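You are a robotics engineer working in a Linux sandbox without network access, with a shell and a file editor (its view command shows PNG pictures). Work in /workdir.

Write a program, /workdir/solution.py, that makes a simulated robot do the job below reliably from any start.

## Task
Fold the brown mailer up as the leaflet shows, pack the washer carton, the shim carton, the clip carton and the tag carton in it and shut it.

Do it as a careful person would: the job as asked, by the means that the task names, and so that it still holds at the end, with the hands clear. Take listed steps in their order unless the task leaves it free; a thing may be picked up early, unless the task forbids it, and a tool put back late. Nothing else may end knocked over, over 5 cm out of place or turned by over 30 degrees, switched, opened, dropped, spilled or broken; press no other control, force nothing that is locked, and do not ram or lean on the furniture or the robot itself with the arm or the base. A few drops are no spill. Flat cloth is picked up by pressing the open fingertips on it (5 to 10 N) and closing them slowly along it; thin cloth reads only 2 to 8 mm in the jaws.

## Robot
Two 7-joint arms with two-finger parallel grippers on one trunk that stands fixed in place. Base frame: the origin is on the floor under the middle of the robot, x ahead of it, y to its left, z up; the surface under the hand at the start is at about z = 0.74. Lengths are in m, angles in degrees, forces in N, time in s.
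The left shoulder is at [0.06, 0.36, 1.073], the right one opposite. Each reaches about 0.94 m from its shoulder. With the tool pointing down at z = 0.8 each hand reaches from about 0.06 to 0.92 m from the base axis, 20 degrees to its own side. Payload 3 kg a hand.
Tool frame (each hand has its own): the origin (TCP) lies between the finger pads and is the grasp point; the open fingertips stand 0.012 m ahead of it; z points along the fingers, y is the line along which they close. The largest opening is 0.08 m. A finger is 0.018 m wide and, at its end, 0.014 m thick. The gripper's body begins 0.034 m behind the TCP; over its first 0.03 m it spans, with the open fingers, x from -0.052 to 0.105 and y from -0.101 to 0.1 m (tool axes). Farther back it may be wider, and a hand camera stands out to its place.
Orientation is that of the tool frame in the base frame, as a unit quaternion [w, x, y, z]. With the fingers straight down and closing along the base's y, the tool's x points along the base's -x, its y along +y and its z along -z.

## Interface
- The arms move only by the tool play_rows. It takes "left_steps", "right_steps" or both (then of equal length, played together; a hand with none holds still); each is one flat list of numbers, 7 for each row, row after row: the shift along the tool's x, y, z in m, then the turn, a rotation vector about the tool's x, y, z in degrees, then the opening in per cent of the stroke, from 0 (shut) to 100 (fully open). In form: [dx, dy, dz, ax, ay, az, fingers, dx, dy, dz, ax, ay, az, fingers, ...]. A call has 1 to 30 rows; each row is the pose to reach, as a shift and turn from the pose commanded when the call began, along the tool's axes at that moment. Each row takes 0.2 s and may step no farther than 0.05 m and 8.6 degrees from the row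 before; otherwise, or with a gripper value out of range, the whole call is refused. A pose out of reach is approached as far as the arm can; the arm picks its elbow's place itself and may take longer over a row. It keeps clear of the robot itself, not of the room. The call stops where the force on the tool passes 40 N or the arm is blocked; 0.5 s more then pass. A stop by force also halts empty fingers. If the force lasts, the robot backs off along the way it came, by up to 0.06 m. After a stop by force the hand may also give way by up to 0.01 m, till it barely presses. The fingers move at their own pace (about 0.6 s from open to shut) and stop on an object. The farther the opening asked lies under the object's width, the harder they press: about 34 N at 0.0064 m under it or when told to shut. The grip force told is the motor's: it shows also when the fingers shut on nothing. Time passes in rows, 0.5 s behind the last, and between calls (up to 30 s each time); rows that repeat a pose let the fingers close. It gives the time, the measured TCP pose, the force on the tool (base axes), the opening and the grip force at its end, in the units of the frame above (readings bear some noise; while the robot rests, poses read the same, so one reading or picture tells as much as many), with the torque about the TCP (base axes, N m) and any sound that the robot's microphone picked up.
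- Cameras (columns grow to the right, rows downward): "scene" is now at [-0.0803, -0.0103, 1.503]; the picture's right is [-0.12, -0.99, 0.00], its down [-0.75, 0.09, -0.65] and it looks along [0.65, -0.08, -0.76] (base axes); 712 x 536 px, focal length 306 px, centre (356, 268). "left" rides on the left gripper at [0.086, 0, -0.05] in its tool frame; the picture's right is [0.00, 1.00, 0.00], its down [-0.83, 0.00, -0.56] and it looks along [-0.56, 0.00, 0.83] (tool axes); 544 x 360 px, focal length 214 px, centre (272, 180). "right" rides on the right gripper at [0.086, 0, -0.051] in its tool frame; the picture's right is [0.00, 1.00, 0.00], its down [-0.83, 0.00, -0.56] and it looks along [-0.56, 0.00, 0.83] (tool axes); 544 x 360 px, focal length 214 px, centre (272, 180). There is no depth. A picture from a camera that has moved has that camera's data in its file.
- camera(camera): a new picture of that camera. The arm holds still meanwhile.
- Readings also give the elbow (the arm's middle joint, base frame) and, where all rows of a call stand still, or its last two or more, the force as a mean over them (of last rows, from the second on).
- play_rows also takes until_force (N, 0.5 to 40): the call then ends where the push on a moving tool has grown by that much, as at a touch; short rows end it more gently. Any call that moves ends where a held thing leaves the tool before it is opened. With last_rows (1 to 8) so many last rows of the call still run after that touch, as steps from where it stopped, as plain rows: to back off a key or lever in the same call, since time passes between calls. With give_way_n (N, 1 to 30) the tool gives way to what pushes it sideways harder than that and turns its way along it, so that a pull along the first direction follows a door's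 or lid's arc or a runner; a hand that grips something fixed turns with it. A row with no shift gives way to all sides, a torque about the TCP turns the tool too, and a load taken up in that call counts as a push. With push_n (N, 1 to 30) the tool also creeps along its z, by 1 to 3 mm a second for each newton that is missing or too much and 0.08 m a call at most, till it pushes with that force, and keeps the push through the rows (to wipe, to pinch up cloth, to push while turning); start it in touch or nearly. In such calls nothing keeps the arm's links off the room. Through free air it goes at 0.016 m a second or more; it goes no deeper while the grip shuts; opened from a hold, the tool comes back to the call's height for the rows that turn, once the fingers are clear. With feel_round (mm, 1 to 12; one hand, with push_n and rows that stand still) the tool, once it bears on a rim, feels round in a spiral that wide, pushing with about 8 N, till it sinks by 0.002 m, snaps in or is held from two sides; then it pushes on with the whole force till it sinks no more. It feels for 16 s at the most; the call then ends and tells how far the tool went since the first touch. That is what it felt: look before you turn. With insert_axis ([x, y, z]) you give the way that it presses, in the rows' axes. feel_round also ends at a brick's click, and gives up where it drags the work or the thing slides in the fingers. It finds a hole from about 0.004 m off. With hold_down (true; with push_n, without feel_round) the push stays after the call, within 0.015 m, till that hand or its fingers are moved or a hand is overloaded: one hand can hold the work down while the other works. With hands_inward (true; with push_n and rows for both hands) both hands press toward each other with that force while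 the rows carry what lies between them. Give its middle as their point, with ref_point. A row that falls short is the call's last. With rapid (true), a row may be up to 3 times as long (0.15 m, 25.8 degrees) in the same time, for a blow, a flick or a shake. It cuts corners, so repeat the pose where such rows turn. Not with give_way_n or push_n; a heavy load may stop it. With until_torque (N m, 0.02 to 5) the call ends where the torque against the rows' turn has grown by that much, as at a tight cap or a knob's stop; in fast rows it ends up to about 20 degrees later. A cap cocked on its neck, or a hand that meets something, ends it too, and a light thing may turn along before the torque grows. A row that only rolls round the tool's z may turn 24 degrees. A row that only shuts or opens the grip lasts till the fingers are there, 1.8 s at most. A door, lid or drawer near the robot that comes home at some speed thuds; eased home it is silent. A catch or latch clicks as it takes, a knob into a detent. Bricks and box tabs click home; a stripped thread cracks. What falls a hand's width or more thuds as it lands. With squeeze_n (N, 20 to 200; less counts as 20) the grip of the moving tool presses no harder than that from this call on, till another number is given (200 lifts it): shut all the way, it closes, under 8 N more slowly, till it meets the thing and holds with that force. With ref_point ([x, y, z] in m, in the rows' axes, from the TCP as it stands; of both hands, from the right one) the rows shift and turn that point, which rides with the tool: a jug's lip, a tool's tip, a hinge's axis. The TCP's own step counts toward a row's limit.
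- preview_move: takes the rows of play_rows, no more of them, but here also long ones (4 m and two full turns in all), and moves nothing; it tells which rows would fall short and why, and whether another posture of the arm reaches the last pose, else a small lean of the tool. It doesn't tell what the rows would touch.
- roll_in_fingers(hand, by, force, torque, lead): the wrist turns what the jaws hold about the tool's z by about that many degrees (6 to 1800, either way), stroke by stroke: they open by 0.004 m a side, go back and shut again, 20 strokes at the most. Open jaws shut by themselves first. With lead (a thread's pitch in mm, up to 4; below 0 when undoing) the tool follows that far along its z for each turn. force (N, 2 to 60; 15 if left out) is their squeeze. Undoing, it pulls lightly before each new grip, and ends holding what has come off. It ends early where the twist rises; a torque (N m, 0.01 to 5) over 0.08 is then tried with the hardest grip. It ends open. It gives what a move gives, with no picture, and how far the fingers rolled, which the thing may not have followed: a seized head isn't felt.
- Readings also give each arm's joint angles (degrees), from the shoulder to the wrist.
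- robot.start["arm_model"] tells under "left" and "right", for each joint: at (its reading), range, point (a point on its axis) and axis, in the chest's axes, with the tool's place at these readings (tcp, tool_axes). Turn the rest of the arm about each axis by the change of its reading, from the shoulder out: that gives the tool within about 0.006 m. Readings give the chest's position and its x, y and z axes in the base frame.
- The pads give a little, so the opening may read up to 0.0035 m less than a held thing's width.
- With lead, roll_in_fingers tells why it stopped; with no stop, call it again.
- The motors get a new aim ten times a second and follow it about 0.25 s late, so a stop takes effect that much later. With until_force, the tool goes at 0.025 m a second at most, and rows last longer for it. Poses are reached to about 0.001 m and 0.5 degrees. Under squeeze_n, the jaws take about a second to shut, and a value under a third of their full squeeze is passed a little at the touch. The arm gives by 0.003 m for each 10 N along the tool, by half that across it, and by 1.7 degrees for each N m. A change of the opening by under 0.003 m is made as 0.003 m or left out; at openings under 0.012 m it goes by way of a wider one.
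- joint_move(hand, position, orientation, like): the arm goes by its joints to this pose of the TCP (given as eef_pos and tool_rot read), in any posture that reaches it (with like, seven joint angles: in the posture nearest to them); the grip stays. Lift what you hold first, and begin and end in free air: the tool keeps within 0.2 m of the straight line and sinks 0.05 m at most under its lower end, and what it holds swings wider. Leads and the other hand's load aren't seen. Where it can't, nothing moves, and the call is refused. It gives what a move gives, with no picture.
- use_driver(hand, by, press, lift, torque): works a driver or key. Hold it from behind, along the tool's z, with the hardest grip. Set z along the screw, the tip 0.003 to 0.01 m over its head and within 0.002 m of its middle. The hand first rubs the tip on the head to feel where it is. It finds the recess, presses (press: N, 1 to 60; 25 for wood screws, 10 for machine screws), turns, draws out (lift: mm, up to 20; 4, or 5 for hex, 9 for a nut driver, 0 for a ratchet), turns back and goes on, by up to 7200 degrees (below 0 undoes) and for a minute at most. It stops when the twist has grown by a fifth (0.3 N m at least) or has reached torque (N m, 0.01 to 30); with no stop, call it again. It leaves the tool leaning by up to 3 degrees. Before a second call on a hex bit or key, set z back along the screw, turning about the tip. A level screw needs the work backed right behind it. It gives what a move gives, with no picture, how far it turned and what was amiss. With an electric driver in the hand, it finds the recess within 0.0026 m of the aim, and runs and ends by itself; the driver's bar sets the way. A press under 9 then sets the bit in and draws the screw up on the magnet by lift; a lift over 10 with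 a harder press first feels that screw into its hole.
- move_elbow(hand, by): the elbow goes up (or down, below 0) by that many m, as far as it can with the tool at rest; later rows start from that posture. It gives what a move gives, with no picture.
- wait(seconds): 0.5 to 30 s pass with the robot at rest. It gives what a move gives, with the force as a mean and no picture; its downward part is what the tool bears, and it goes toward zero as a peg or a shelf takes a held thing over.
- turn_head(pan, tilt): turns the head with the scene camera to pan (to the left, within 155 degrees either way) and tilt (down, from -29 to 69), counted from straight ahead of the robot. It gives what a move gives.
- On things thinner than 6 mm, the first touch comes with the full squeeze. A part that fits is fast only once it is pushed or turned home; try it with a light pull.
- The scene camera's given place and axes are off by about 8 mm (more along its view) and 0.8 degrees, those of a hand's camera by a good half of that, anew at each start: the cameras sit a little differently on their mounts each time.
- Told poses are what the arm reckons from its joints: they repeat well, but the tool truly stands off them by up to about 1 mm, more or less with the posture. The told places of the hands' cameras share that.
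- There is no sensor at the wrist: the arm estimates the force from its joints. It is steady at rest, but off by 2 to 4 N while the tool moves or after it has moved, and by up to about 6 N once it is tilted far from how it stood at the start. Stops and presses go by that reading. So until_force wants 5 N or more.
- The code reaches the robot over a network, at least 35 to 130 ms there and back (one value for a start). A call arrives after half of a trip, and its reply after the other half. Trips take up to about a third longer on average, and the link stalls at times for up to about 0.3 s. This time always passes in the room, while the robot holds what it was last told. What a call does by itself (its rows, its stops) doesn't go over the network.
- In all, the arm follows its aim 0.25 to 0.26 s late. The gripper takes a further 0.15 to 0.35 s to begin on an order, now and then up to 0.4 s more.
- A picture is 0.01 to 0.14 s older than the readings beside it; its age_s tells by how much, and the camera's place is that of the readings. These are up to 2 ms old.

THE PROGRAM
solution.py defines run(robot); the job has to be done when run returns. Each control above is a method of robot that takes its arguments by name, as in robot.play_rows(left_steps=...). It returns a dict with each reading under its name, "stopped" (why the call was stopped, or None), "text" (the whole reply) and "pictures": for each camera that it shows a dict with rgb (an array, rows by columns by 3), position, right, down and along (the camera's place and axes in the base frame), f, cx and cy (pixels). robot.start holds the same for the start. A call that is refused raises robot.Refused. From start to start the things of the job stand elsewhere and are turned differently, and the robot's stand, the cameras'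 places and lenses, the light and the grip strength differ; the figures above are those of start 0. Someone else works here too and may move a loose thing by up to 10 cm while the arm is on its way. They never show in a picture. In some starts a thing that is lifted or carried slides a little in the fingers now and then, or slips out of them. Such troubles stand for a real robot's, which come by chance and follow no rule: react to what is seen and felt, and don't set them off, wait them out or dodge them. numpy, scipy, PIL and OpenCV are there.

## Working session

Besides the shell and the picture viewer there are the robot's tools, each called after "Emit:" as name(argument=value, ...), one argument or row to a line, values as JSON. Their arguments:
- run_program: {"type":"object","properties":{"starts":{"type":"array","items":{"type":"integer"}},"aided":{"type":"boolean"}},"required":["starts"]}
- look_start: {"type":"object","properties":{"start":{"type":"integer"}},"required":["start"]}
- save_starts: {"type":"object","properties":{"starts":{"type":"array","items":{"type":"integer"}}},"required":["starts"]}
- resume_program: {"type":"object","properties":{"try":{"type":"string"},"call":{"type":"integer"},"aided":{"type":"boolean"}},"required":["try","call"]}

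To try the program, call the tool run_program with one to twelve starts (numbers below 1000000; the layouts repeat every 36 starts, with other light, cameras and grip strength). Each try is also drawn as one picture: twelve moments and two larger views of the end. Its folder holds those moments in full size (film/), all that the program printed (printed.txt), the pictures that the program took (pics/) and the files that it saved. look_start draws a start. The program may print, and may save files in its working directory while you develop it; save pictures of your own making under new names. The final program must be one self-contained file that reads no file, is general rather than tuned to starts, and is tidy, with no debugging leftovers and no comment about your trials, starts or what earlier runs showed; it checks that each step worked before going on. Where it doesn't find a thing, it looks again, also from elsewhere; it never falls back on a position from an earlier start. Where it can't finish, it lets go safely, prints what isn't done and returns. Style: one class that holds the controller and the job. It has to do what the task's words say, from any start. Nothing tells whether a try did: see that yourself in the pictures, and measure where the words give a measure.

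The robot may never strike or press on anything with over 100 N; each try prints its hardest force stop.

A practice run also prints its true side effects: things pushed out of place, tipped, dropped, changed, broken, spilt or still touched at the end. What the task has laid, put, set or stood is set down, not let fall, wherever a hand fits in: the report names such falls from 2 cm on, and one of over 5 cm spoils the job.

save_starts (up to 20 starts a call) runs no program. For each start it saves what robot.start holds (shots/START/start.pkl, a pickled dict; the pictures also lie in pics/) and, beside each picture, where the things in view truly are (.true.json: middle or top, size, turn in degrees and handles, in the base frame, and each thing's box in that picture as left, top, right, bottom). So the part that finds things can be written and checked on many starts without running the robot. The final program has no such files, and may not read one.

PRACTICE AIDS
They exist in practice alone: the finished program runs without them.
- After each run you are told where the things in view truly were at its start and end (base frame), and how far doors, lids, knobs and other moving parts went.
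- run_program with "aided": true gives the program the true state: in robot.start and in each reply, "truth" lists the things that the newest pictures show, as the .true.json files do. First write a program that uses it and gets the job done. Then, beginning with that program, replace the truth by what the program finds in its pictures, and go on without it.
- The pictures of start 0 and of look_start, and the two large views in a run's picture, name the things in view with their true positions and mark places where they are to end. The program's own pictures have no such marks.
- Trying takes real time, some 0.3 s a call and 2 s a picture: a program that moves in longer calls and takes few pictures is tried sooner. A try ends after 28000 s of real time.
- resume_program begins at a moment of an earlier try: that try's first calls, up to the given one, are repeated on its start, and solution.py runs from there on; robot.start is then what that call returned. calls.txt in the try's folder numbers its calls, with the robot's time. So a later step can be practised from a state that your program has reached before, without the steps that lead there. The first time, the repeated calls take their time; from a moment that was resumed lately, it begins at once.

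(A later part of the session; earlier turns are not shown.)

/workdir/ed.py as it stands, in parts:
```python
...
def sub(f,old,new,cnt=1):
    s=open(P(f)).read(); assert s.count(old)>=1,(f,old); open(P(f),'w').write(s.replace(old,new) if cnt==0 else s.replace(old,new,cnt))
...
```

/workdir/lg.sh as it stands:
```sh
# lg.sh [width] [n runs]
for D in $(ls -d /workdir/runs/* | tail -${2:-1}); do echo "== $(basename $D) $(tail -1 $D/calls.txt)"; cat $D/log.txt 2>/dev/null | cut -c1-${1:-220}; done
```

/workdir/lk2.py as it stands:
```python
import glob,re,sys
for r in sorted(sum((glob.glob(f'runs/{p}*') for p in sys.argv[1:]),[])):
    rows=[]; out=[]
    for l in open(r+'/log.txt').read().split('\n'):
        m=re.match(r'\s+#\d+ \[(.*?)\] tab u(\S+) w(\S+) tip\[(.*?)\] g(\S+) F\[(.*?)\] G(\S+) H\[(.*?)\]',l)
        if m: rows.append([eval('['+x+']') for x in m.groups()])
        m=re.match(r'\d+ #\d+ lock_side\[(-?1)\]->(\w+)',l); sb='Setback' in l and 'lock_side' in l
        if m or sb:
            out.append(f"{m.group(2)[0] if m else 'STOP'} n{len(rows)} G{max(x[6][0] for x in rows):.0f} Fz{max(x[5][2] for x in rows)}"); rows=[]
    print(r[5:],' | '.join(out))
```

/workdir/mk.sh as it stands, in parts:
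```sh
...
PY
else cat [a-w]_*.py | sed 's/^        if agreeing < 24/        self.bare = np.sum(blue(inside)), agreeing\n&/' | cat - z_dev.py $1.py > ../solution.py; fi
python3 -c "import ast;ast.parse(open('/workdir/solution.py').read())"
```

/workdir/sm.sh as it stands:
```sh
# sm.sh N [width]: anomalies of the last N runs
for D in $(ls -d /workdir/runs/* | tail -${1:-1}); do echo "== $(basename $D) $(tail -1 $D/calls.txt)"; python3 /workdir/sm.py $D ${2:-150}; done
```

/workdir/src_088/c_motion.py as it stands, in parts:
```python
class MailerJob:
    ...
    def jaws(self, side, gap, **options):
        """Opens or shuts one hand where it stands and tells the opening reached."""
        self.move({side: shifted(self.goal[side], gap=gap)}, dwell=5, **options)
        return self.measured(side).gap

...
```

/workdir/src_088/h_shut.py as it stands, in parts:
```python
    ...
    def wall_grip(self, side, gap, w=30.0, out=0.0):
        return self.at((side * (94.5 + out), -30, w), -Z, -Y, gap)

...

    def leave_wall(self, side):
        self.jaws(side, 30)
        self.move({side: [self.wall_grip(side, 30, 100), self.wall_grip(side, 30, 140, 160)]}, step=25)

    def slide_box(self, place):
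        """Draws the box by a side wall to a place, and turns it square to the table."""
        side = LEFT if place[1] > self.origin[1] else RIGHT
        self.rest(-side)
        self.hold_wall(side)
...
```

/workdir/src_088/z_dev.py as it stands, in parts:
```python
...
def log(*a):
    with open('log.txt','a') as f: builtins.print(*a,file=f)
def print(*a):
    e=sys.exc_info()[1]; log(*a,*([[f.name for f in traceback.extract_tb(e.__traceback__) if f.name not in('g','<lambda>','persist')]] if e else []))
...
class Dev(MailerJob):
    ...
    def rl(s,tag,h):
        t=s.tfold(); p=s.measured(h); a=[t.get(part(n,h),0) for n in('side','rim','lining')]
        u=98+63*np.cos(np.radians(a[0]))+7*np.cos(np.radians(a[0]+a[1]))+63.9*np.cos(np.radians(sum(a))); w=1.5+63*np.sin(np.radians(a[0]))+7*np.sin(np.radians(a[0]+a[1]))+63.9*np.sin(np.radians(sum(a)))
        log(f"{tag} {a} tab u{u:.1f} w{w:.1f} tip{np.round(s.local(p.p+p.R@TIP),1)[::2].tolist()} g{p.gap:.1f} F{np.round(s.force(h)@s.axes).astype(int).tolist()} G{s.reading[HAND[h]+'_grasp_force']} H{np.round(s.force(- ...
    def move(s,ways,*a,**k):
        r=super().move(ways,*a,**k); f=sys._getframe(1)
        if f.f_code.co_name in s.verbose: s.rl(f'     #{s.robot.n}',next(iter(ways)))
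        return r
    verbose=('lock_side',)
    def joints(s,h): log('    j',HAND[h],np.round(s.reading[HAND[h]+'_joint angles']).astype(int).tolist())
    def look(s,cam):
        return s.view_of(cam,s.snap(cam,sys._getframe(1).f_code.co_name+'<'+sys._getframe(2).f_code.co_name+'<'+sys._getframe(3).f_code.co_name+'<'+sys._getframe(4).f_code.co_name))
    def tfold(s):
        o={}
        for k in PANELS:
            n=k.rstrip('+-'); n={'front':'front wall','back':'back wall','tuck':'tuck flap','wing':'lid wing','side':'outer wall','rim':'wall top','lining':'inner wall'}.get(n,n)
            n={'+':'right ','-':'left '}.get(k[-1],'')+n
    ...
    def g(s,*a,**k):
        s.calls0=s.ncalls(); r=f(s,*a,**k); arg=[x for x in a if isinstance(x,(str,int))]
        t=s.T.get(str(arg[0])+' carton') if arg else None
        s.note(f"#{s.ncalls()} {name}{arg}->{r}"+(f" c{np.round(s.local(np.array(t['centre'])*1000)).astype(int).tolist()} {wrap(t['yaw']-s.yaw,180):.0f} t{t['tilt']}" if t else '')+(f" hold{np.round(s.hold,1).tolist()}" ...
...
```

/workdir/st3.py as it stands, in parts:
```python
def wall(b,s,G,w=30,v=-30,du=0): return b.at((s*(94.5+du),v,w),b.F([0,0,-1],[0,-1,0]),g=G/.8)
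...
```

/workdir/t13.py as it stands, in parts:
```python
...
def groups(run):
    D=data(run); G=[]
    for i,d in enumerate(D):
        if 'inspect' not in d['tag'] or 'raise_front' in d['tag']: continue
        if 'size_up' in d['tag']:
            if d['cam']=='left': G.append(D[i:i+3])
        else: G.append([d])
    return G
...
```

```bash
cd /workdir; sh sm.sh 10 150; python3 lk2.py 091
```

```text
== 091_start147 332 588.4 s joint_move
   note #156 lock_side: {'stopped in row 3 (right hand)': 'passed its limit at 40 N'} | Setback: stopped in row 3 (right hand): passed its limit at 40 N ['side_wall', 'lock_side', 'move', 'move'] | 297 #165 recover[]->None hold[-1.0, -61.6, 52.0] | m[-2, 0, 2] 0 t0 bw=86 fw=90 lbe=-30 rfe=90 riw=108 | Setback: stopped in row 3 (right hand): passed its limit at 40 N ['side_wall', 'lock_side', 'move', 'move'] | 334 #186 recover[]->None hold[-1.0, -61.6, 52.0] | m[-1, 0, 2] 0 t0 bw=88 fw=90 lbe=-30 rfe=90 |    note #198 lock_side: {'stopped in row 2 (right hand)': 'passed its limit at 40 N'} | Setback: stopped in row 2 (right hand): passed its limit at 40 N ['side_wall', 'lock_side', 'move', 'move'] | 370 #207 recover[]->None hold[-1.0, -61.6, 52.0] | m[-1, -1, 2] 0 t0 bw=88 fw=90 lbe=-30 rfe=90 |    note #219 lock_side: {'stopped in row 3 (right hand)': 'passed its limit at 40 N'} | Setback: stopped in row 3 (right hand): passed its limit at 40 N ['side_wall', 'lock_side', 'move', 'move'] | 406 #228 recover[]->None hold[-1.0, -61.6, 52.0] | m[-1, 0, 2] 0 t0 bw=88 fw=90 lbe=-30 rfe=90 |    note #240 lock_side: {'stopped in row 2 (right hand)': 'passed its limit at 40 N'} | Setback: stopped in row 2 (right hand): passed its limit at 40 N ['side_wall', 'lock_side', 'move', 'move'] | 442 #249 recover[]->None hold[-1.0, -61.6, 52.0] |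 m[-1, 0, 2] 0 t0 bw=89 fw=90 lbe=-30 rfe=90 |    note #261 lock_side: {'stopped in row 4 (right hand)': 'passed its limit at 40 N'} | Setback: stopped in row 4 (right hand): passed its limit at 40 N ['side_wall', 'lock_side', 'move', 'move'] | 479 #270 recover[]->None hold[-1.0, -61.6, 52.0] | m[-1, 0, 2] 0 t0 bw=89 fw=90 lbe=-30 rfe=90 |    note #282 lock_side: {'stopped in row 3 (right hand)': 'passed its limit at 40 N'} | Setback: stopped in row 3 (right hand): passed its limit at 40 N ['side_wall', 'lock_side', 'move', 'move'] | 514 #291 recover[]->None hold[-1.0, -61.6, 52.0] | m[-1, 0, 2] 0 t0 bw=89 fw=90 lbe=-30 rfe=90 |    note #303 lock_side: {'stopped in row 3 (right hand)': 'passed its limit at 40 N'} | Setback: stopped in row 3 (right hand): passed its limit at 40 N ['side_wall', 'lock_side', 'move', 'move'] | 550 #312 recover[]->None hold[-1.0, -61.6, 52.0] | m[-1, 0, 2] 0 t0 bw=89 fw=90 lbe=-30 rfe=90 |    note #324 lock_side: {'stopped in row 3 (right hand)': 'passed its limit at 40 N'} | Setback: stopped in row 3 (right hand): passed its limit at 40 N ['side_wall', 'lock_side', 'move', 'move'] | STAGE 4 False #324 | Not done: locking the right side wall; folding in the left ears; locking the left side wall; letting go of the box; packing the washer carton; packing
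  least agree 33
== 091_start148 426 748.6 s joint_move
spot washer 0.04 traced [-65.7 -44.8] 0 |    note #169 lock_side: {'stopped in row 3 (right hand)': 'passed its limit at 40 N'} | Setback: stopped in row 3 (right hand): passed its limit at 40 N ['side_wall', 'lock_side', 'move', 'move'] | 316 #178 recover[]->None hold[-1.0, -61.6, 52.0] | m[-4, 1, 2] 1 t0 bw=85 fw=90 lbe=-31 rfe=89 rwt=50 | lock1 #194 True rwt=88 |    note #250 lock_side: {'stopped in row 3 (left hand)': 'passed its limit at 40 N'} | Setback: stopped in row 3 (left hand): passed its limit at 40 N ['side_wall', 'lock_side', 'move', 'move'] | 462 #259 recover[]->None hold[1.0, 69.6, 52.0] | m[0, 0, 2] -0 t0 bw=89 fw=90 lfe=89 lwt=51 l=-20 rbe=90 riw=92 rwt=88 |    note #271 lock_side: {'stopped in row 3 (left hand)': 'passed its limit at 40 N'} | Setback: stopped in row 3 (left hand): passed its limit at 40 N ['side_wall', 'lock_side', 'move', 'move'] | 498 #280 recover[]->None hold[1.0, 69.6, 52.0] | m[0, 0, 2] -0 t0 bw=89 fw=90 liw=67 lwt=50 l=-20 rbe=90 riw=92 rwt=88 |    note #292 lock_side: {'stopped in row 3 (left hand)': 'passed its limit at 40 N'} | Setback: stopped in row 3 (left hand): passed its limit at 40 N ['side_wall', 'lock_side', 'move', 'move'] | 534 #301 recover[]->None hold[1.0, 69.6, 52.0] | m[-1, 0, 2] -0 t0 bw=89 fw=90 liw=66 lwt=51 l=-20 rbe=90 riw=92 rwt=88 |    note #313 lock_side: {'stopped in row 3 (left hand)': 'passed its limit at 40 N'} | Setback: stopped in row 3 (left hand): passed its limit at 40 N ['side_wall', 'lock_side', 'move', 'move'] | 569 #322 recover[]->None hold[1.0, 69.6, 52.0] | m[-1, 0, 2] -0 t0 bw=89 fw=90 liw=108 lwt=70 l=-20 rbe=90 riw=92 rwt=88 |    note #334 lock_side: {'stopped in row 3 (left hand)': 'passed its limit at 40 N'} | Setback: stopped in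 row 3 (left hand): passed its limit at 40 N ['side_wall', 'lock_side', 'move', 'move'] | 605 #343 recover[]->None hold[1.0, 69.6, 52.0] | m[-1, 0, 2] -0 t0 bw=89 fw=90 liw=67 lwt=50 l=-20 rbe=90 riw=92 rwt=88 |    note #355 lock_side: {'stopped in row 4 (left hand)': 'passed its limit at 40 N'} | Setback: stopped in row 4 (left hand): passed its limit at 40 N ['side_wall', 'lock_side', 'move', 'move'] | 641 #364 recover[]->None hold[1.0, 69.6, 52.0] | m[0, 0, 2] -0 t0 bw=89 fw=90 liw=66 lwt=51 l=-20 rbe=90 riw=92 rwt=88 |    note #376 lock_side: {'stopped in row 3 (left hand)': 'passed its limit at 40 N'} | Setback: stopped in row 3 (left hand): passed its limit at 40 N ['side_wall', 'lock_side', 'move', 'move'] | 675 #385 recover[]->None hold[1.0, 69.6, 52.0] | m[-1, 0, 2] 1 t0 bw=89 fw=90 liw=66 lwt=51 l=-20 rbe=90 riw=92 rwt=88 |    note #397 lock_side: {'stopped in row 3 (left hand)': 'passed its limit at 40 N'} | Setback: stopped in row 3 (left hand): passed its limit at 40 N ['side_wall', 'lock_side', 'move', 'move'] | 711 #406 recover[]->None hold[1.0, 69.6, 52.0] | m[-1, 0, 2] 1 t0 bw=89 fw=90 liw=66 lwt=50 l=-20 rbe=90 riw=92 rwt=88 |    note #418 lock_side: {'stopped in row 3 (left hand)': 'passed its limit at 40 N'} | Setback: stopped in row 3 (left hand): passed its limit at 40 N ['side_wall', 'lock_side', 'move', 'move'] | STAGE 6 False #418 | Not done: locking the left side wall; letting go of the box; packing the washer carton; packing the shim carton; packing the clip carton; packing the 
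  least agree 26
== 091_start149 504 936.4 s joint_move
   note #182 lock_side: {'stopped in row 3 (right hand)': 'passed its limit at 40 N'} | Setback: stopped in row 3 (right hand): passed its limit at 40 N ['side_wall', 'lock_side', 'move', 'move'] | 340 #191 recover[]->None hold[-1.0, -60.0, 52.0] | m[-2, 1, 2] 0 t0 bw=86 fw=90 lbe=-33 rfe=89 rwt=50 |    note #203 lock_side: {'stopped in row 3 (right hand)': 'passed its limit at 40 N'} | Setback: stopped in row 3 (right hand): passed its limit at 40 N ['side_wall', 'lock_side', 'move', 'move'] | 375 #212 recover[]->None hold[-1.0, -60.0, 52.0] | m[-1, 1, 2] 0 t0 bw=86 fw=90 lbe=-33 rfe=89 rwt=49 | lock1 #228 True rwt=90 | lock-1 #290 True lwt=88 rwt=90 | w#311c[-236,-41,9]85 | spot washer 0.14 traced [ 22.3 107.2] 6 | w#316c[-236,-41,9]85 | w#334c[-35,21,12]1 | s#353c[-36,-22,12]1 | c#373c[36,18,12]-0 | t#392c[36,-23,12]-0 | shut #485  | shut #491 llw=100 l=92 rlw=99 tf=88 | read lid 86/92 | read lid 90/92 | The mailer is packed and shut.
  least agree 29
== 091_start150 449 799.1 s joint_move
read lid -24/-16 |    note #169 lock_side: {'stopped in row 3 (right hand)': 'passed its limit at 40 N'} | Setback: stopped in row 3 (right hand): passed its limit at 40 N ['side_wall', 'lock_side', 'move', 'move'] |    locate FAIL (np.int64(0), 23) err[1.7, -0.3] -0.1 | 343 #192 recover[]->None | m[2, -3, 1] -0 t0 lbe=-31 rbe=87 riw=64 row=51 rwt=51 | lock1 #220 True rwt=88 |    note #273 lock_side: {'stopped in row 3 (left hand)': 'passed its limit at 40 N'} | Setback: stopped in row 3 (left hand): passed its limit at 40 N ['side_wall', 'lock_side', 'move', 'move'] | 508 #282 recover[]->None hold[1.0, 67.9, 52.0] | m[2, 0, 2] 0 t0 bw=90 fw=90 lfe=89 lwt=52 l=-20 rbe=90 riw=91 rwt=88 |    note #294 lock_side: {'stopped in row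 3 (left hand)': 'passed its limit at 40 N'} | Setback: stopped in row 3 (left hand): passed its limit at 40 N ['side_wall', 'lock_side', 'move', 'move'] | 544 #303 recover[]->None hold[1.0, 67.9, 52.0] | m[2, 0, 2] 0 t0 bw=90 fw=90 liw=67 lwt=50 l=-20 rbe=90 riw=91 rwt=88 |    note #315 lock_side: {'stopped in row 3 (left hand)': 'passed its limit at 40 N'} | Setback: stopped in row 3 (left hand): passed its limit at 40 N ['side_wall', 'lock_side', 'move', 'move'] | 581 #324 recover[]->None hold[1.0, 67.9, 52.0] | m[2, 0, 2] 0 t0 bw=90 fw=90 liw=108 lwt=70 l=-20 rbe=90 riw=91 rwt=88 |    note #336 lock_side: {'stopped in row 3 (left hand)': 'passed its limit at 40 N'} | Setback: stopped in row 3 (left hand): passed its limit at 40 N ['side_wall', 'lock_side', 'move', 'move'] | 617 #345 recover[]->None hold[1.0, 67.9, 52.0] | m[2, 0, 2] 0 t0 bw=90 fw=90 liw=67 lwt=50 l=-20 rbe=90 riw=91 rwt=88 |    note #357 lock_side: {'stopped in row 3 (left hand)': 'passed its limit at 40 N'} | Setback: stopped in row 3 (left hand): passed its limit at 40 N ['side_wall', 'lock_side', 'move', 'move'] | 652 #366 recover[]->None hold[1.0, 67.9, 52.0] | m[1, 0, 2] 0 t0 bw=90 fw=90 liw=66 lwt=51 l=-20 rbe=90 riw=92 rwt=88 |    note #378 lock_side: {'stopped in row 3 (left hand)': 'passed its limit at 40 N'} | Setback: stopped in row 3 (left hand): passed its limit at 40 N ['side_wall', 'lock_side', 'move', 'move'] | 687 #387 recover[]->None hold[1.0, 67.9, 52.0] | m[1, 0, 2] 0 t0 bw=90 fw=90 liw=66 lwt=51 l=-20 rbe=90 riw=92 rwt=88 |    note #399 lock_side: {'stopped in row 2 (left hand)': 'passed its limit at 40 N'} | Setback: stopped in row 2 (left hand): passed its limit at 40 N ['side_wall', 'lock_side', 'move', 'move'] | 722 #408 recover[]->None hold[1.0, 67.9, 52.0] | m[2, 0, 2] 0 t0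 bw=90 fw=90 liw=67 lwt=50 l=-20 rbe=90 riw=92 rwt=88 |    note #420 lock_side: {'stopped in row 3 (left hand)': 'passed its limit at 40 N'} | Setback: stopped in row 3 (left hand): passed its limit at 40 N ['side_wall', 'lock_side', 'move', 'move'] | 761 #429 recover[]->None hold[1.0, 67.9, 52.0] | m[2, 0, 2] 0 t0 bw=90 fw=90 liw=66 lwt=51 l=-20 rbe=90 riw=92 rwt=88 |    note #441 lock_side: {'stopped in row 3 (left hand)': 'passed its limit at 40 N'} | Setback: stopped in row 3 (left hand): passed its limit at 40 N ['side_wall', 'lock_side', 'move', 'move'] | STAGE 6 False #441 | Not done: locking the left side wall; letting go of the box; packing the washer carton; packing the shim carton; packing the clip carton; packing the 
  least agree 34
== 091_start151 421 791.8 s joint_move
lock1 #170 True rwt=91 | lock-1 #224 True lwt=90 rwt=91 | w#253c[-36,20,12]-0 | s#272c[-35,-23,12]-0 | c#291c[37,19,12]0 | t#309c[34,-22,12]0 | shut #401  | shut #408 llw=99 l=92 rlw=99 tf=88 | read lid 86/92 | read lid 90/92 | The mailer is packed and shut.
  least agree 50
== 091_start152 464 871.4 s joint_move
lock1 #188 True rwt=90 | Setback: stopped in row 3 (left hand): passed its limit at 40 N ['side_wall', 'lock_side', 'move', 'move'] | 450 #247 recover[]->None hold[1.0, 69.9, 52.0] | m[0, -1, 2] -0 t0 bw=90 fw=90 l=-19 rbe=90 rfe=90 riw=89 row=90 rwt=90 | lock-1 #263 True lwt=92 rwt=90 | w#293c[-36,16,12]1 | s#311c[-35,-24,12]1 | c#331c[35,22,12]0 | t#350c[34,-25,12]0 | shut #443  | shut #450 llw=100 l=92 rlw=100 tf=88 | read lid 86/92 | read lid 90/92 | The mailer is packed and shut.
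  least agree 41
== 091_start153 524 989.7 s joint_move
   note #169 lock_side: {'stopped in row 3 (right hand)': 'passed its limit at 40 N'} | Setback: stopped in row 3 (right hand): passed its limit at 40 N ['side_wall', 'lock_side', 'move', 'move'] | 324 #178 recover[]->None hold[-1.0, -61.2, 52.0] | m[-1, 2, 2] 0 t0 bw=86 fw=89 lbe=-32 rfe=90 riw=107 |    note #190 lock_side: {'stopped in row 3 (right hand)': 'passed its limit at 40 N'} | Setback: stopped in row 3 (right hand): passed its limit at 40 N ['side_wall', 'lock_side', 'move', 'move'] | 360 #199 recover[]->None hold[-1.0, -61.2, 52.0] | m[-1, 1, 2] 0 t0 bw=86 fw=90 lbe=-32 rfe=89 rwt=50 |    note #211 lock_side: {'stopped in row 2 (right hand)': 'passed its limit at 40 N'} | Setback: stopped in row 2 (right hand): passed its limit at 40 N ['side_wall', 'lock_side', 'move', 'move'] | 396 #220 recover[]->None hold[-1.0, -61.2, 52.0] | m[-2, 1, 2] 0 t0 bw=85 fw=90 lbe=-32 rfe=89 rwt=51 | lock1 #236 True rwt=88 |    note #286 lock_side: {'stopped in row 3 (left hand)': 'passed its limit at 40 N'} | Setback: stopped in row 3 (left hand): passed its limit at 40 N ['side_wall', 'lock_side', 'move', 'move'] | 541 #295 recover[]->None hold[1.0, 68.6, 52.0] | m[2, -1, 2] 0 t0 bw=90 fw=90 lwt=52 l=-19 rbe=90 riw=91 row=90 rwt=88 | lock-1 #327 True lwt=88 rwt=88 | w#356c[-36,22,12]1 | s#375c[-34,-23,12]1 | c#395c[34,19,12]-0 | t#413c[35,-26,12]1 | shut #511 llw=100 l=92 rlw=100 tf=88 | read lid 88/92 | read lid 89/92 | The mailer is packed and shut.
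  least agree 25
== 091_start154 598 1125.5 s joint_move
   note #185 lock_side: {'stopped in row 3 (right hand)': 'passed its limit at 40 N'} | Setback: stopped in row 3 (right hand): passed its limit at 40 N ['side_wall', 'lock_side', 'move', 'move'] | 353 #194 recover[]->None hold[-1.0, -63.9, 52.0] | m[-2, 1, 2] 0 t0 bw=87 fw=89 lbe=-36 rfe=90 riw=109 |    note #206 lock_side: {'stopped in row 3 (right hand)': 'passed its limit at 40 N'} | Setback: stopped in row 3 (right hand): passed its limit at 40 N ['side_wall', 'lock_side', 'move', 'move'] | 390 #215 recover[]->None hold[-1.0, -63.9, 52.0] | m[-4, 1, 2] 0 t0 bw=85 fw=90 lbe=-36 rfe=88 rwt=50 | lock1 #235 True rwt=86 |    note #285 lock_side: {'stopped in row 3 (left hand)': 'passed its limit at 40 N'} | Setback: stopped in row 3 (left hand): passed its limit at 40 N ['side_wall', 'lock_side', 'move', 'move'] | 543 #294 recover[]->None hold[1.0, 69.6, 52.0] | m[1, 1, 2] -0 t0 bw=90 fw=90 liw=107 l=-19 rbe=90 riw=93 row=90 rwt=86 |    note #306 lock_side: {'stopped in row 3 (left hand)': 'passed its limit at 40 N'} | Setback: stopped in row 3 (left hand): passed its limit at 40 N ['side_wall', 'lock_side', 'move', 'move'] | 581 #315 recover[]->None hold[1.0, 69.6, 52.0] | m[1, 0, 2] -0 t0 bw=90 fw=90 lwt=51 l=-19 rbe=90 riw=93 row=90 rwt=86 |    note #327 lock_side: {'stopped in row 3 (left hand)': 'passed its limit at 40 N'} | Setback: stopped in row 3 (left hand): passed its limit at 40 N ['side_wall', 'lock_side', 'move', 'move'] | 618 #336 recover[]->None hold[1.0, 69.6, 52.0] | m[2, 1, 2] -0 t0 bw=90 fw=90 lwt=51 l=-19 rbe=90 riw=93 row=90 rwt=86 |    note #348 lock_side: {'stopped in row 3 (left hand)': 'passed its limit at 40 N'} | Setback: stopped in row 3 (left hand): passed its limit at 40 N ['side_wall',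 'lock_side', 'move', 'move'] | 656 #357 recover[]->None hold[1.0, 69.6, 52.0] | m[2, 1, 2] -0 t0 bw=90 fw=90 lwt=51 l=-19 rbe=90 riw=93 row=90 rwt=86 |    note #369 lock_side: {'stopped in row 3 (left hand)': 'passed its limit at 40 N'} | Setback: stopped in row 3 (left hand): passed its limit at 40 N ['side_wall', 'lock_side', 'move', 'move'] | 693 #378 recover[]->None hold[1.0, 69.6, 52.0] | m[1, 0, 2] -0 t0 bw=90 fw=90 liw=107 l=-19 rbe=90 riw=93 row=90 rwt=86 | lock-1 #398 True lwt=87 rwt=86 | w#428c[-35,20,12]1 | s#446c[-34,-21,12]-0 | c#466c[38,17,12]-1 | t#484c[36,-24,12]1 | shut #577  | shut #584 llw=100 l=92 rlw=98 tf=88 | read lid 86/92 | read lid 90/92 | The mailer is packed and shut.
  least agree 33
== 091_start155 604 1069.3 s joint_move
spot washer 0.03 traced [ 65.3 -25.7] -1 | read lid -24/-15 |    note #195 lock_side: {'stopped in row 2 (right hand)': 'passed its limit at 40 N'} | Setback: stopped in row 2 (right hand): passed its limit at 40 N ['side_wall', 'lock_side', 'move', 'move'] |    locate FAIL (np.int64(0), 15) err[0.7, 0.1] 0.0 | 375 #218 recover[]->None | m[3, -2, 1] -0 t0 lbe=-31 rbe=88 riw=64 row=51 rwt=50 |    note #238 lock_side: {'stopped in row 3 (right hand)': 'passed its limit at 40 N'} | Setback: stopped in row 3 (right hand): passed its limit at 40 N ['side_wall', 'lock_side', 'move', 'move'] | 421 #247 recover[]->None hold[-1.0, -60.0, 52.0] | m[3, 1, 2] 0 t0 bw=86 fw=89 lbe=-31 rfe=90 riw=107 |    note #256 lock_side: {'stopped in row 4 (left hand)': 'passed its limit at 40 N'} | Setback: stopped in row 4 (left hand): passed its limit at 40 N ['side_wall', 'lock_side', 'move', 'move'] |    locate FAIL (np.int64(0), 4) err[-4.5, 1.4] -0.1 | 471 #279 recover[]->None | m[2, -2, 1] -0 t0 lbe=-31 rbe=86 riw=65 row=51 rwt=50 | lock1 #307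 True rwt=88 | Setback: stopped in row 3 (left hand): passed its limit at 40 N ['side_wall', 'lock_side', 'move', 'move'] | 637 #372 recover[]->None hold[1.0, 68.9, 52.0] | m[2, 0, 2] -1 t0 bw=90 fw=90 liw=95 lwt=84 l=-20 rbe=90 riw=91 row=90 rwt=88 | lock-1 #388 True lwt=88 rwt=88 | w#419c[-217,5,9]1 | w#436c[-34,20,12]1 | s#455c[-33,-18,12]0 | c#475c[36,17,12]0 | t#493c[37,-22,12]-1 | read wing- 93/101 | shut #585  | shut #591 llw=100 l=92 rlw=99 tf=88 | read lid 86/92 | read lid 90/92 | The mailer is packed and shut.
  least agree 30
== 091_start156 447 875.5 s joint_move
lock1 #190 True rwt=90 | lock-1 #248 True lwt=91 rwt=90 | w#277c[-35,18,12]1 | s#296c[-34,-22,12]1 | c#316c[35,19,12]-1 | t#335c[34,-24,12]-0 | read wing+ 90/100 | read wing+ 90/100 | shut #428  | shut #434 llw=99 l=92 rlw=100 tf=88 | read lid 86/92 | read lid 89/92 | The mailer is packed and shut.
  least agree 46
091_start147 STOP n5 G31 Fz22 | STOP n5 G30 Fz23 | STOP n5 G30 Fz22 | STOP n5 G30 Fz17 | STOP n5 G30 Fz20 | STOP n5 G30 Fz21 | STOP n5 G31 Fz21 | STOP n5 G30 Fz21 | STOP n5 G30 Fz20
091_start148 STOP n5 G43 Fz22 | T n9 G43 Fz18 | STOP n5 G44 Fz24 | STOP n5 G43 Fz21 | STOP n5 G43 Fz20 | STOP n5 G38 Fz22 | STOP n5 G43 Fz21 | STOP n5 G42 Fz20 | STOP n5 G43 Fz19 | STOP n5 G43 Fz22 | STOP n5 G43 Fz22
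091_start149 STOP n5 G38 Fz24 | STOP n5 G38 Fz21 | T n9 G38 Fz23 | T n17 G38 Fz22
091_start150 STOP n5 G37 Fz25 | T n13 G37 Fz19 | STOP n5 G37 Fz22 | STOP n5 G38 Fz20 | STOP n5 G37 Fz21 | STOP n5 G37 Fz20 | STOP n5 G37 Fz20 | STOP n5 G37 Fz21 | STOP n5 G36 Fz17 | STOP n5 G37 Fz21 | STOP n5 G37 Fz24
091_start151 T n9 G23 Fz18 | T n9 G23 Fz22
091_start152 T n9 G27 Fz18 | STOP n5 G28 Fz25 | T n9 G27 Fz20
091_start153 STOP n5 G31 Fz22 | STOP n5 G31 Fz20 | STOP n5 G31 Fz18 | T n9 G32 Fz21 | STOP n5 G32 Fz21 | T n25 G31 Fz20
091_start154 STOP n5 G25 Fz20 | STOP n5 G26 Fz19 | T n13 G25 Fz17 | STOP n5 G25 Fz20 | STOP n5 G25 Fz17 | STOP n5 G25 Fz17 | STOP n5 G25 Fz17 | STOP n5 G25 Fz17 | T n13 G26 Fz17
091_start155 STOP n5 G44 Fz18 | STOP n5 G42 Fz19 | STOP n2 G2 Fz0 | T n13 G44 Fz20 | STOP n5 G44 Fz26 | T n9 G44 Fz21
091_start156 T n25 G29 Fz21 | T n13 G29 Fz22
```

```bash
cd /workdir; cp src_088/f_fold.py src/f_fold.py; grep -h "raise_side\[" runs/091_start148/log.txt runs/091_start147/log.txt runs/091_start150/log.txt| cut -c1-60; grep -A8 -m1 "raise_side\[1" runs/091_start148/log.txt | cut -c1-150;  grep -A8 -m1 "raise_side\[1" runs/091_start147/log.txt | cut -c1-150; python3 - <<'E'
import glob,re
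for r in sorted(glob.glob('/workdir/runs/08[128]*')):
    rows=[]; out=[]
    for l in open(r+'/log.txt').read().split('\n'):
        m=re.match(r'\s+#\d+ \[(.*?)\] tab u(\S+) w(\S+) tip\[(.*?)\] g(\S+) F\[(.*?)\] G(\S+) H\[(.*?)\]',l)
        if m: rows.append([eval('['+x+']') for x in m.groups()])
        m=re.match(r'\d+ #\d+ lock_side\[(-?1)\]->(\w+)',l); sb='Setback' in l and 'lock_side' in l
        if (m or sb) and rows:
            G=max(x[6][0] for x in rows)
            out.append(f"{m.group(2)[0] if m else 'STOP'} "+','.join('%.0f'%x[4][0] for x in rows[6:-2:4])); rows=[]
    print(r[19:], 'G%.0f'%G,' | '.join(out))
E
```

```text
280 #156 raise_side[1]->None hold[-1.0, -61.6, 51.0] | m[-3,
426 #237 raise_side[-1]->None hold[1.0, 69.6, 53.1] | m[0, 0
260 #143 raise_side[1]->None hold[-1.0, -61.6, 54.1] | m[-2,
286 #156 raise_side[1]->None hold[-1.0, -60.0, 50.7] | m[-1,
471 #260 raise_side[-1]->None hold[1.0, 67.9, 54.1] | m[2, -
280 #156 raise_side[1]->None hold[-1.0, -61.6, 51.0] | m[-3, 1, 2] 1 t0 bw=87 fw=89 lbe=-30 rfe=89
   read side+=42/83
     #164 [90.3, 99.2, 48.1] tab u56.5 w9.4 tip[81.9, 24.8] g36.6 F[0, 1, 3] G0.8 H[3, 2, 1]
     #165 [90.3, 98.9, 58.6] tab u66.6 w4.2 tip[86.6, 25.5] g29.7 F[0, 0, 0] G1.8 H[3, 1, 1]
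     #166 [90.4, 67.8, 112.2] tab u91.5 w3.2 tip[94.1, 27.2] g10.9 F[1, 1, 3] G42.8 H[-1, -2, 0]
     #167 [90.4, 59.7, 119.9] tab u91.5 w4.1 tip[93.5, 26.9] g8.9 F[-1, 3, 4] G43.4 H[3, -2, -1]
     #168 [90.4, 60.2, 119.4] tab u91.5 w4.0 tip[93.1, 26.8] g8.9 F[3, -5, 22] G43.1 H[1, -1, 0]
   note #169 lock_side: {'stopped in row 3 (right hand)': 'the force on the tool passed its limit at 40 N (the readings are from after the stop)'}
Setback: stopped in row 3 (right hand): the force on the tool passed its limit at 40 N (the readings are from after the stop); the commanded pose is n
260 #143 raise_side[1]->None hold[-1.0, -61.6, 54.1] | m[-2, 0, 3] 0 t2 bw=86 fw=88 lbe=-30 rfe=89
   read side+=42/82
     #151 [90.3, 99.2, 49.4] tab u57.8 w8.6 tip[81.5, 25.1] g37.0 F[0, 1, 1] G0.0 H[1, 0, -1]
     #152 [90.3, 98.9, 59.7] tab u67.8 w3.8 tip[86.8, 25.6] g30.2 F[-3, 0, -1] G1.0 H[2, 1, 0]
     #153 [90.4, 69.0, 111.0] tab u91.5 w3.1 tip[94.1, 27.4] g11.2 F[0, 1, 4] G30.9 H[-2, 0, -3]
     #154 [90.2, 64.5, 115.3] tab u91.5 w3.6 tip[93.1, 27.2] g9.0 F[-3, 0, 4] G30.0 H[2, -1, -2]
     #155 [90.2, 66.0, 113.9] tab u91.5 w3.4 tip[93.3, 25.7] g9.0 F[-2, -8, 22] G30.2 H[3, 2, -4]
   note #156 lock_side: {'stopped in row 3 (right hand)': 'the force on the tool passed its limit at 40 N (the readings are from after the stop)'}
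Setback: stopped in row 3 (right hand): the force on the tool passed its limit at 40 N (the readings are from after the stop); the commanded pose is n
tart120 G42 F 9,9,9,9,9,9 | T 9,9,9,9 | T 9
tart121 G26 T 9,9 | T 9
tart122 G45 T 9 | T 9,9,9,9
tart123 G33 T 9,9,9 | T 12,9
tart124 G36 T 9,9,9,9 | T 9
tart125 G33 T 9,9,9,9 | T 9
tart126 G22 T 13,12,10 | T 12,12,9
tart127 G30 T 11 | T 12,9,9
tart128 G44 T 9 | T 9,9,9,9
tart129 G42 T 9,9,9
tart129 G42 T 9 | T 9,9,9,9,9,9
tart130 G35 T 9,9 | T 9,9
tart131 G23 F 14,13,13,12,9,13 | T 9 | T 9,9,9,9,9
tart132 G30 T 9 | T 9
tart133 G24 T 9,9,9 | T 9,9,9,9
tart134 G38 STOP  | T 9 | T 9
tart135 G38 
tart136 G38 T 9 | T 9
tart137 G24 T 9 | T 9
tart138 G22 T 9,9 | T 9,9
tart139 G38 T 9 | T 9,9
tart140 G20 T 10,9 | F 14,14,14,13,12,11 | F 13,13,13,13,12,13 | T 9
tart141 G39 T 9,9,9 | T 9,9
tart142 G36 T 13,9 | T 9,9,9,9
tart143 G38 T 9,9 | T 9,9,9
tart144 G25 T 13,12,9 | T 9
tart145 G22 F 14,14,12,12,9,11 | T 13,12,9,9 | T 9
tart146 G30 T 9 | T 9
```

```bash
cd /workdir; for r in 088_start139 088_start141 091_start154 088_start138; do echo == $r; grep -E "^[0-9]+ #" runs/$r/log.txt | grep -E "lock_side|stow|fold_tuck|fold_wing|clamp|shut_lid|slide_box" | sed -E 's/^[0-9]+ (#[0-9]+ [a-z_]+\[[^]]*\]).*\|/\1/' | awk '{o=$1" "$2; for(i=3;i<=NF;i++) if($i ~ /^(lwt|rwt)=/) o=o" "$i; printf "%s | ", o} END{print ""}'; done; python3 - <<'E'
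import glob,re,pickle
import numpy as np
out=[]
for r in sorted(glob.glob('/workdir/runs/08[128]*')+glob.glob('/workdir/runs/091*')):
    try: A=eval(open(r+'/states.txt').read(),{'array':np.array,'float32':np.float32,'np':np,'Pose':lambda **k:k,'Carton':lambda **k:k})
    except Exception as e: print(r,e); continue
    T=A[max(A)]['T']
    if T.get('lid',{}).get('now',0)>85: out.append((r[-3:],T['left wall top']['now'],T['right wall top']['now']))
print(out)
E
```

```text
== 088_start139
#148 lock_side[1] rwt=88 | #208 lock_side[-1] lwt=88 rwt=88 | #227 stow['washer', lwt=88 | #232 stow['washer', lwt=88 | #253 stow['washer', lwt=88 | #266 slide_box[] lwt=88 rwt=87 | #287 stow['washer', lwt=88 | #300 slide_box[] lwt=88 rwt=86 | #319 stow['washer', lwt=88 | #337 stow['shim', lwt=88 | #351 slide_box[] lwt=87 rwt=86 | #371 stow['clip', rwt=86 | #390 stow['tag', rwt=86 | #409 slide_box[] lwt=87 rwt=85 | #427 fold_tuck[1] lwt=87 | #449 fold_wing[1] lwt=86 rwt=85 | #467 fold_wing[-1] lwt=85 rwt=85 | #487 clamp[-1] lwt=85 rwt=84 | #507 shut_lid[1] lwt=85 rwt=84 | 
== 088_start141
#198 lock_side[1] rwt=89 | #258 lock_side[-1] lwt=89 rwt=89 | #288 stow['washer', lwt=89 | #307 stow['shim', lwt=89 | #326 stow['clip', rwt=89 | #340 slide_box[] lwt=87 rwt=89 | #360 stow['tag', rwt=89 | #379 slide_box[] lwt=87 rwt=87 | #397 fold_tuck[1] lwt=88 | #419 fold_wing[1] lwt=86 rwt=87 | #437 fold_wing[-1] lwt=85 rwt=87 | #457 clamp[-1] lwt=85 | #477 shut_lid[1] lwt=85 rwt=86 | 
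== 091_start154
#235 lock_side[1] rwt=86 | #398 lock_side[-1] lwt=87 rwt=86 | #428 stow['washer', lwt=87 | #446 stow['shim', lwt=87 | #466 stow['clip', rwt=86 | #484 stow['tag', rwt=86 | #502 fold_tuck[1] lwt=87 | #524 fold_wing[1] lwt=86 rwt=86 | #542 fold_wing[-1] lwt=84 rwt=86 | #564 clamp[-1] lwt=84 rwt=85 | #584 shut_lid[1] lwt=84 rwt=85 | 
== 088_start138
#168 lock_side[1] rwt=90 | #228 lock_side[-1] lwt=90 rwt=90 | #257 stow['washer', lwt=90 | #275 stow['shim', lwt=90 | #294 stow['clip', rwt=90 | #312 stow['tag', rwt=90 | #330 fold_tuck[1] lwt=90 | #352 fold_wing[1] lwt=89 rwt=90 | #370 fold_wing[-1] lwt=88 rwt=90 | #392 clamp[-1] lwt=88 | #412 shut_lid[1] lwt=88 rwt=89 | 
[('120', 85.8, 88.1), ('121', 85.8, 88.2), ('122', 85.9, 87.0), ('123', 84.6, 86.3), ('124', 84.9, 88.2), ('125', 84.4, 87.0), ('126', 86.3, 87.7), ('127', 85.4, 86.6), ('128', 87.4, 87.6), ('129', 84.1, 87.2), ('130', 84.2, 86.7), ('131', 86.4, 80.2), ('132', 85.8, 87.4), ('133', 86.6, 86.0), ('134', 85.5, 84.3), ('137', 86.3, 88.8), ('138', 87.6, 89.2), ('139', 84.9, 84.1), ('140', 85.5, 88.1), ('141', 85.2, 86.0), ('142', 86.1, 90.3), ('143', 86.3, 87.0), ('144', 85.5, 86.7), ('145', 86.5, 87.6), ('146', 85.3, 86.1), ('149', 85.6, 88.7), ('151', 87.9, 89.3), ('152', 89.2, 88.9), ('153', 85.4, 87.1), ('154', 84.3, 85.2), ('155', 85.6, 86.9), ('156', 88.7, 89.0)]
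```

```bash
cd /workdir; r=082_start131; grep -E "^[0-9]+ #" runs/$r/log.txt | grep -E "lock_side|recover|stow|fold_tuck|fold_wing|clamp|shut_lid|slide_box" | sed -E 's/^[0-9]+ (#[0-9]+ [a-z_]+\[[^]]*\]).*\|/\1/' | awk '{o=$1" "$2; for(i=3;i<=NF;i++) if($i ~ /^(lwt|rwt)=/) o=o" "$i; printf "%s | ", o} END{print ""}'; grep -B12 "lock_side\[1\]->True" runs/$r/log.txt | cut -c1-150
```

```text
#209 lock_side[1] rwt=53 | #223 recover[] | #246 lock_side[1] rwt=81 | #317 lock_side[-1] lwt=89 rwt=81 | #346 stow['washer', lwt=89 | #364 stow['shim', lwt=89 | #383 stow['clip', rwt=81 | #402 stow['tag', rwt=81 | #420 fold_tuck[1] lwt=89 | #442 fold_wing[1] lwt=88 rwt=81 | #460 fold_wing[-1] lwt=86 rwt=81 | #481 clamp[-1] lwt=86 | #501 shut_lid[1] lwt=86 rwt=80 | 
     #235 [88.6, 62.7, 97.9] tab u70.7 w8.1 tip[82.1, 24.4] g37.2 F[0, 0, 2] G0.3 H[2, 1, 3]
     #236 [89.4, 69.1, 103.3] tab u83.0 w3.8 tip[87.2, 24.8] g30.6 F[1, 1, 0] G0.4 H[2, 1, 3]
     #237 [90.1, 68.4, 111.6] tab u91.5 w3.2 tip[89.2, 26.3] g11.1 F[-10, -2, 2] G22.9 H[9, 2, 2]
     #238 [90.1, 66.6, 113.3] tab u91.5 w3.4 tip[89.2, 25.3] g9.2 F[-12, -2, 1] G23.1 H[10, 2, 2]
     #239 [89.9, 68.8, 109.3] tab u89.4 w3.2 tip[85.7, 24.9] g14.5 F[0, 1, 0] G0.7 H[1, 0, 3]
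     #240 [89.8, 73.4, 106.7] tab u91.4 w2.6 tip[89.5, 22.0] g16.0 F[-7, -3, 7] G3.7 H[8, 3, 0]
     #241 [89.8, 74.6, 105.6] tab u91.5 w2.5 tip[88.1, 21.9] g9.4 F[-10, -4, 8] G22.8 H[10, 4, 0]
   note #242 lock_side: {'heard': 'click, click'}
     #242 [89.7, 82.2, 98.2] tab u91.5 w1.6 tip[89.6, 21.2] g15.1 F[-5, -2, 10] G4.5 H[7, 3, 0]
     #243 [89.7, 83.0, 97.4] tab u91.5 w1.5 tip[89.4, 21.0] g15.0 F[-4, -5, 18] G4.0 H[7, 4, -1]
     #244 [89.6, 83.1, 97.3] tab u91.5 w1.5 tip[90.1, 24.1] g15.1 F[-9, -2, -2] G4.5 H[8, 2, 3]
     #246 [89.6, 81.3, 98.0] tab u90.3 w1.7 tip[185.0, 139.3] g24.8 F[0, 0, 1] G0.0 H[-1, 1, 3]
458 #246 lock_side[1]->True hold[-1.0, -71.4, 51.2] | m[-10, 2, 5] 2 t2 bw=89 fw=90 lbe=-30 low=2 riw=98 row=90 rwt=81
```

```bash
cd /workdir; python3 - <<'E'
from ed import *
sub('h_shut.py','''    def leave_wall(self, side):
        self.jaws(side, 30)
''','''    def leave_wall(self, side):
        """Lets go of a side wall. The grip lifts its tabs a little, so the palm presses them home again."""
        self.jaws(side, 13)
        self.move({side: self.wall_grip(side, 13, 23)}, step=4, dwell=1)
        self.move({side: self.wall_grip(side, 13, 14)}, step=1.5, dwell=4)
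        self.move({side: self.wall_grip(side, 13)}, step=4)
        self.jaws(side, 30)
''')
sub('z_dev.py',"verbose=('lock_side',)","verbose=('lock_side','leave_wall')")
E
grep -n "stow\['tag'" runs/088_start139/log.txt | cut -c1-60; grep STAGE runs/088_start139/log.txt | tail -5; python3 res.py 088_start139:390 'j.k=12; j.work(j.stages()[12:])'
```

```text
124:687 #390 stow['tag', 35, -26]->None c[35, -24, 12] 0 t0 
STAGE 10 True #371
STAGE 11 True #390
STAGE 12 True #434
STAGE 13 True #475
STAGE 14 True #516
```

Emit:
resume_program(
  try="088_start139",
  call=390,
  aided=true,
)

```text
start 139: the program ran to its end; ended at 967 s after 147 calls; force stops 0; side effects: none; picture: runs/092_start139/film.png
truly, at the start (base frame, m): brown mailer middle [0.507, -0.013, 0.741], turned -67.0 degrees; washer carton middle [0.59, 0.32, 0.749], turned 15.0 degrees; brown mailer inside top [0.511, -0.012, 0.743], turned -67.0 degrees; shim carton middle [0.677, 0.304, 0.749], turned -126.0 degrees; clip carton middle [0.755, -0.124, 0.749], turned -135.0 degrees; tag carton middle [0.67, -0.287, 0.749], turned -14.0 degrees; brown mailer right inner wall middle [0.585, -0.197, 0.741], turned to 0.0 degrees (shut 90.0, open 0.0); brown mailer left inner wall middle [0.429, 0.17, 0.741], turned to 0.0 degrees (shut 90.0, open 0.0); brown mailer left back ear middle [0.542, 0.133, 0.741], turned to 0.0 degrees (shut 90.0, open 0.0); brown mailer right wall top middle [0.572, -0.165, 0.741], turned to 0.0 degrees (shut 90.0, open 0.0); brown mailer left wall top middle [0.443, 0.138, 0.741], turned to 0.0 degrees (shut 90.0, open 0.0); knurled nut middle [0.488, -0.365, 0.749], turned -90.0 degrees; brown mailer left outer wall middle [0.457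, 0.106, 0.741], turned to -0.0 degrees (shut 90.0, open 0.0); brown mailer right outer wall middle [0.558, -0.133, 0.741], turned to -0.0 degrees (shut 90.0, open 0.0); brown mailer right front ear middle [0.473, -0.16, 0.741], turned to -0.0 degrees (shut 90.0, open 0.0); heel block middle [0.648, -0.37, 0.75], turned -90.0 degrees
truly, at the end (base frame, m): knurled nut middle [0.488, -0.365, 0.749], turned -90.0 degrees; thick washer middle [0.488, -0.435, 0.744], turned -90.0 degrees; clamp strap middle [0.563, -0.4, 0.746], turned -90.0 degrees; brown mailer left wall top middle [0.451, 0.131, 0.805], turned to 87.9 degrees (shut 90.0, open 0.0); die holder middle [0.443, -0.61, 0.749], turned -90.0 degrees; brown mailer left outer wall middle [0.451, 0.134, 0.773], turned to 89.6 degrees (shut 90.0, open 0.0); brown mailer left inner wall middle [0.451, 0.127, 0.774], turned to 91.5 degrees (shut 90.0, open 0.0); tee bolt middle [0.648, -0.435, 0.776], turned -90.0 degrees; brown mailer left lid wing middle [0.452, 0.118, 0.78], turned to 100.7 degrees (shut 90.0, open 0.0); heel block middle [0.648, -0.37, 0.75], turned -90.0 degrees; slotted bolster middle [0.589, -0.61, 0.76], turned -90.0 degrees; brown mailer right wall top middle [0.448, -0.059, 0.805], turned to 85.7 degrees (shut 90.0, open 0.0); brown mailer right outer wall middle [0.448, -0.063, 0.773], turned to 89.6 degrees (shut 90.0, open 0.0); brown mailer lid middle [0.451, 0.036, 0.803], turned to 91.5 degrees (shut 90.0, open 0.0); brown mailer right inner wall middle [0.448, -0.056, 0.774], turned to 93.6 degrees (shut 90.0, open 0.0)
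truly, parts that move: brown mailer right inner wall turns from 90 (shut) to 0 (open) degrees: 0 at the start, 0 to 119.2 on the way, 93.6 at the end; brown mailer left inner wall turns from 90 (shut) to 0 (open) degrees: 0 at the start, -0.1 to 119.3 on the way, 91.5 at the end; brown mailer left back ear turns from 90 (shut) to 0 (open) degrees: 0 at the start, -38.9 to 155.5 on the way, 89.5 at the end; brown mailer right wall top turns from 90 (shut) to 0 (open) degrees: 0 at the start, 0 to 99.2 on the way, 85.7 at the end; brown mailer left wall top turns from 90 (shut) to 0 (open) degrees: 0 at the start, -0.2 to 99.3 on the way, 87.9 at the end; brown mailer left outer wall turns from 90 (shut) to 0 (open) degrees: -0 at the start, -0.1 to 90.4 on the way, 89.6 at the end; brown mailer right outer wall turns from 90 (shut) to 0 (open) degrees: -0 at the start, -0 to 90.4 on the way, 89.6 at the end; brown mailer right front ear turns from 90 (shut) to 0 (open) degrees: -0 at the start, -0 to 153.3 on the way, 89.5 at the end
```

```bash
cd /workdir; sh lg.sh 170 1
```

```text
== 092_start139 537 966.6 s joint_move
   locate 2.7 bare/agree 0/421 err[0.3, 1.1] -0.9
   read lid=-20/-20
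     #404 [89.6, 84.7, 94.6] tab u90.2 w1.3 tip[93.7, 23.0] g13.7 F[1, 1, 0] G0.1 H[-1, 1, 1]
     #405 [90.4, 88.1, 92.3] tab u91.5 w0.8 tip[92.2, 19.9] g13.7 F[1, -5, 15] G0.0 H[-1, 1, 1]
     #406 [89.6, 87.0, 92.4] tab u90.3 w1.0 tip[93.7, 29.7] g13.7 F[0, 0, -1] G0.1 H[-1, 1, 1]
     #408 [89.6, 87.0, 92.4] tab u90.3 w1.0 tip[254.2, 139.5] g30.4 F[0, -1, -1] G0.1 H[-2, 0, 2]
   locate 3.6 bare/agree 0/482 err[-0.2, 1.8] -0.4
726 #413 slide_box[]->None | m[0, -2, 1] 0 t0 lbe=90 liw=92 low=90 lwt=87 rbe=90 riw=92 row=90 rwt=87
   locate 0.2 bare/agree 0/490 err[-0.1, 1.6] -0.4
   read lid=-20/-20
   read tuck=0/0
762 #431 fold_tuck[1]->None | m[1, -2, 2] 0 t0 bw=90 fw=90 lbe=90 liw=93 low=90 lwt=88 l=-21 riw=92
     #433 [89.6, 86.3, 93.0] tab u90.2 w1.1 tip[-93.8, 23.3] g13.7 F[-1, 0, 2] G0.0 H[1, -1, 2]
     #434 [90.4, 88.9, 91.6] tab u91.6 w0.7 tip[-92.6, 19.9] g13.7 F[-2, -1, 17] G0.0 H[1, -1, 2]
     #435 [89.6, 87.8, 91.6] tab u90.3 w0.9 tip[-94.1, 29.4] g13.7 F[0, 0, 1] G0.1 H[1, -1, 2]
     #437 [89.6, 87.8, 91.6] tab u90.3 w0.9 tip[-254.2, 139.0] g30.4 F[1, 0, 1] G0.0 H[1, -1, 1]
   locate 1.4 bare/agree 0/487 err[-0.0, 1.4] -0.5
   read lid=-18/-21
   read tuck=63/65
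STAGE 12 True #442
   locate 0.1 bare/agree 0/478 err[-0.1, 1.5] -0.5
   read lid=-18/-21
   read wing+=-3/-1
813 #457 fold_wing[1]->None | m[1, -2, 2] 1 t0 bw=90 fw=90 lbe=90 liw=93 low=90 lwt=88 rbe=90 rlw=100 rwt=87
     #459 [89.6, 86.5, 92.8] tab u90.2 w1.1 tip[-93.6, 22.8] g13.7 F[0, 0, 1] G0.1 H[0, 1, 2]
     #460 [90.4, 89.0, 91.4] tab u91.5 w0.7 tip[-92.8, 20.0] g13.7 F[-1, -5, 17] G0.0 H[0, 1, 2]
     #461 [89.6, 87.9, 91.4] tab u90.2 w0.9 tip[-93.9, 30.2] g13.7 F[0, 0, 0] G0.0 H[0, 1, 2]
     #463 [89.6, 87.9, 91.4] tab u90.2 w0.9 tip[-254.0, 139.5] g30.4 F[1, 0, 1] G0.0 H[1, 1, 2]
   locate 2.6 bare/agree 0/460 err[0.1, 1.0] -0.9
   read lid=-20/-20
   read wing+=105/100
   read wing-=0/0
861 #479 fold_wing[-1]->None | m[-2, -1, 2] -0 t0 bw=90 fw=90 llw=101 lwt=88 l=-19 rbe=90 riw=94 rlw=100 row=90 rwt=87
     #481 [89.6, 85.8, 93.6] tab u90.3 w1.2 tip[93.7, 23.7] g13.7 F[2, 0, 0] G0.0 H[1, 1, 1]
     #482 [90.4, 85.8, 93.6] tab u90.4 w1.1 tip[92.8, 20.1] g13.7 F[2, -1, 12] G0.0 H[1, 1, 1]
     #483 [89.6, 85.8, 93.6] tab u90.3 w1.2 tip[93.1, 30.8] g13.7 F[1, 0, 0] G0.1 H[1, 1, 1]
     #485 [89.6, 85.8, 93.6] tab u90.3 w1.2 tip[254.2, 140.2] g30.4 F[-1, 1, 0] G0.0 H[1, 1, 0]
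   locate 2.8 bare/agree 0/477 err[-0.1, 1.2] -0.2
   read lid=-17/-19
   read wing+=105/100
   read wing-=99/101
STAGE 13 True #491
   locate 0.3 bare/agree 0/484 err[0.0, 1.2] -0.1
   read lid=-17/-19
898 #504 clamp[-1]->None | m[0, -1, 1] 0 t0 bw=90 fw=90 liw=91 llw=101 low=90 lwt=88 l=-19 rlw=100 rwt=86 tf=64
914 #510 stand_lid[1]->None | m[0, -1, 1] 0 t0 bw=91 fw=90 liw=91 llw=101 low=90 lwt=88 l=5 riw=94 rlw=100 tf=64
   read lid=9/5
   note #517 shut_lid: {'stopped in row 3 (right hand)': 'the held thing left the tool'}
945 #524 shut_lid[1]->None | m[1, 4, 1] 0 t0 bw=90 fw=90 liw=92 llw=101 low=90 lwt=88 l=92 rlw=100 rwt=86 tf=88
   locate 4.8 bare/agree 0/557 err[-0.1, 0.7] -0.2
   read lid=86/92
   read lid=90/92
STAGE 14 True #533
The mailer is packed and shut.
```

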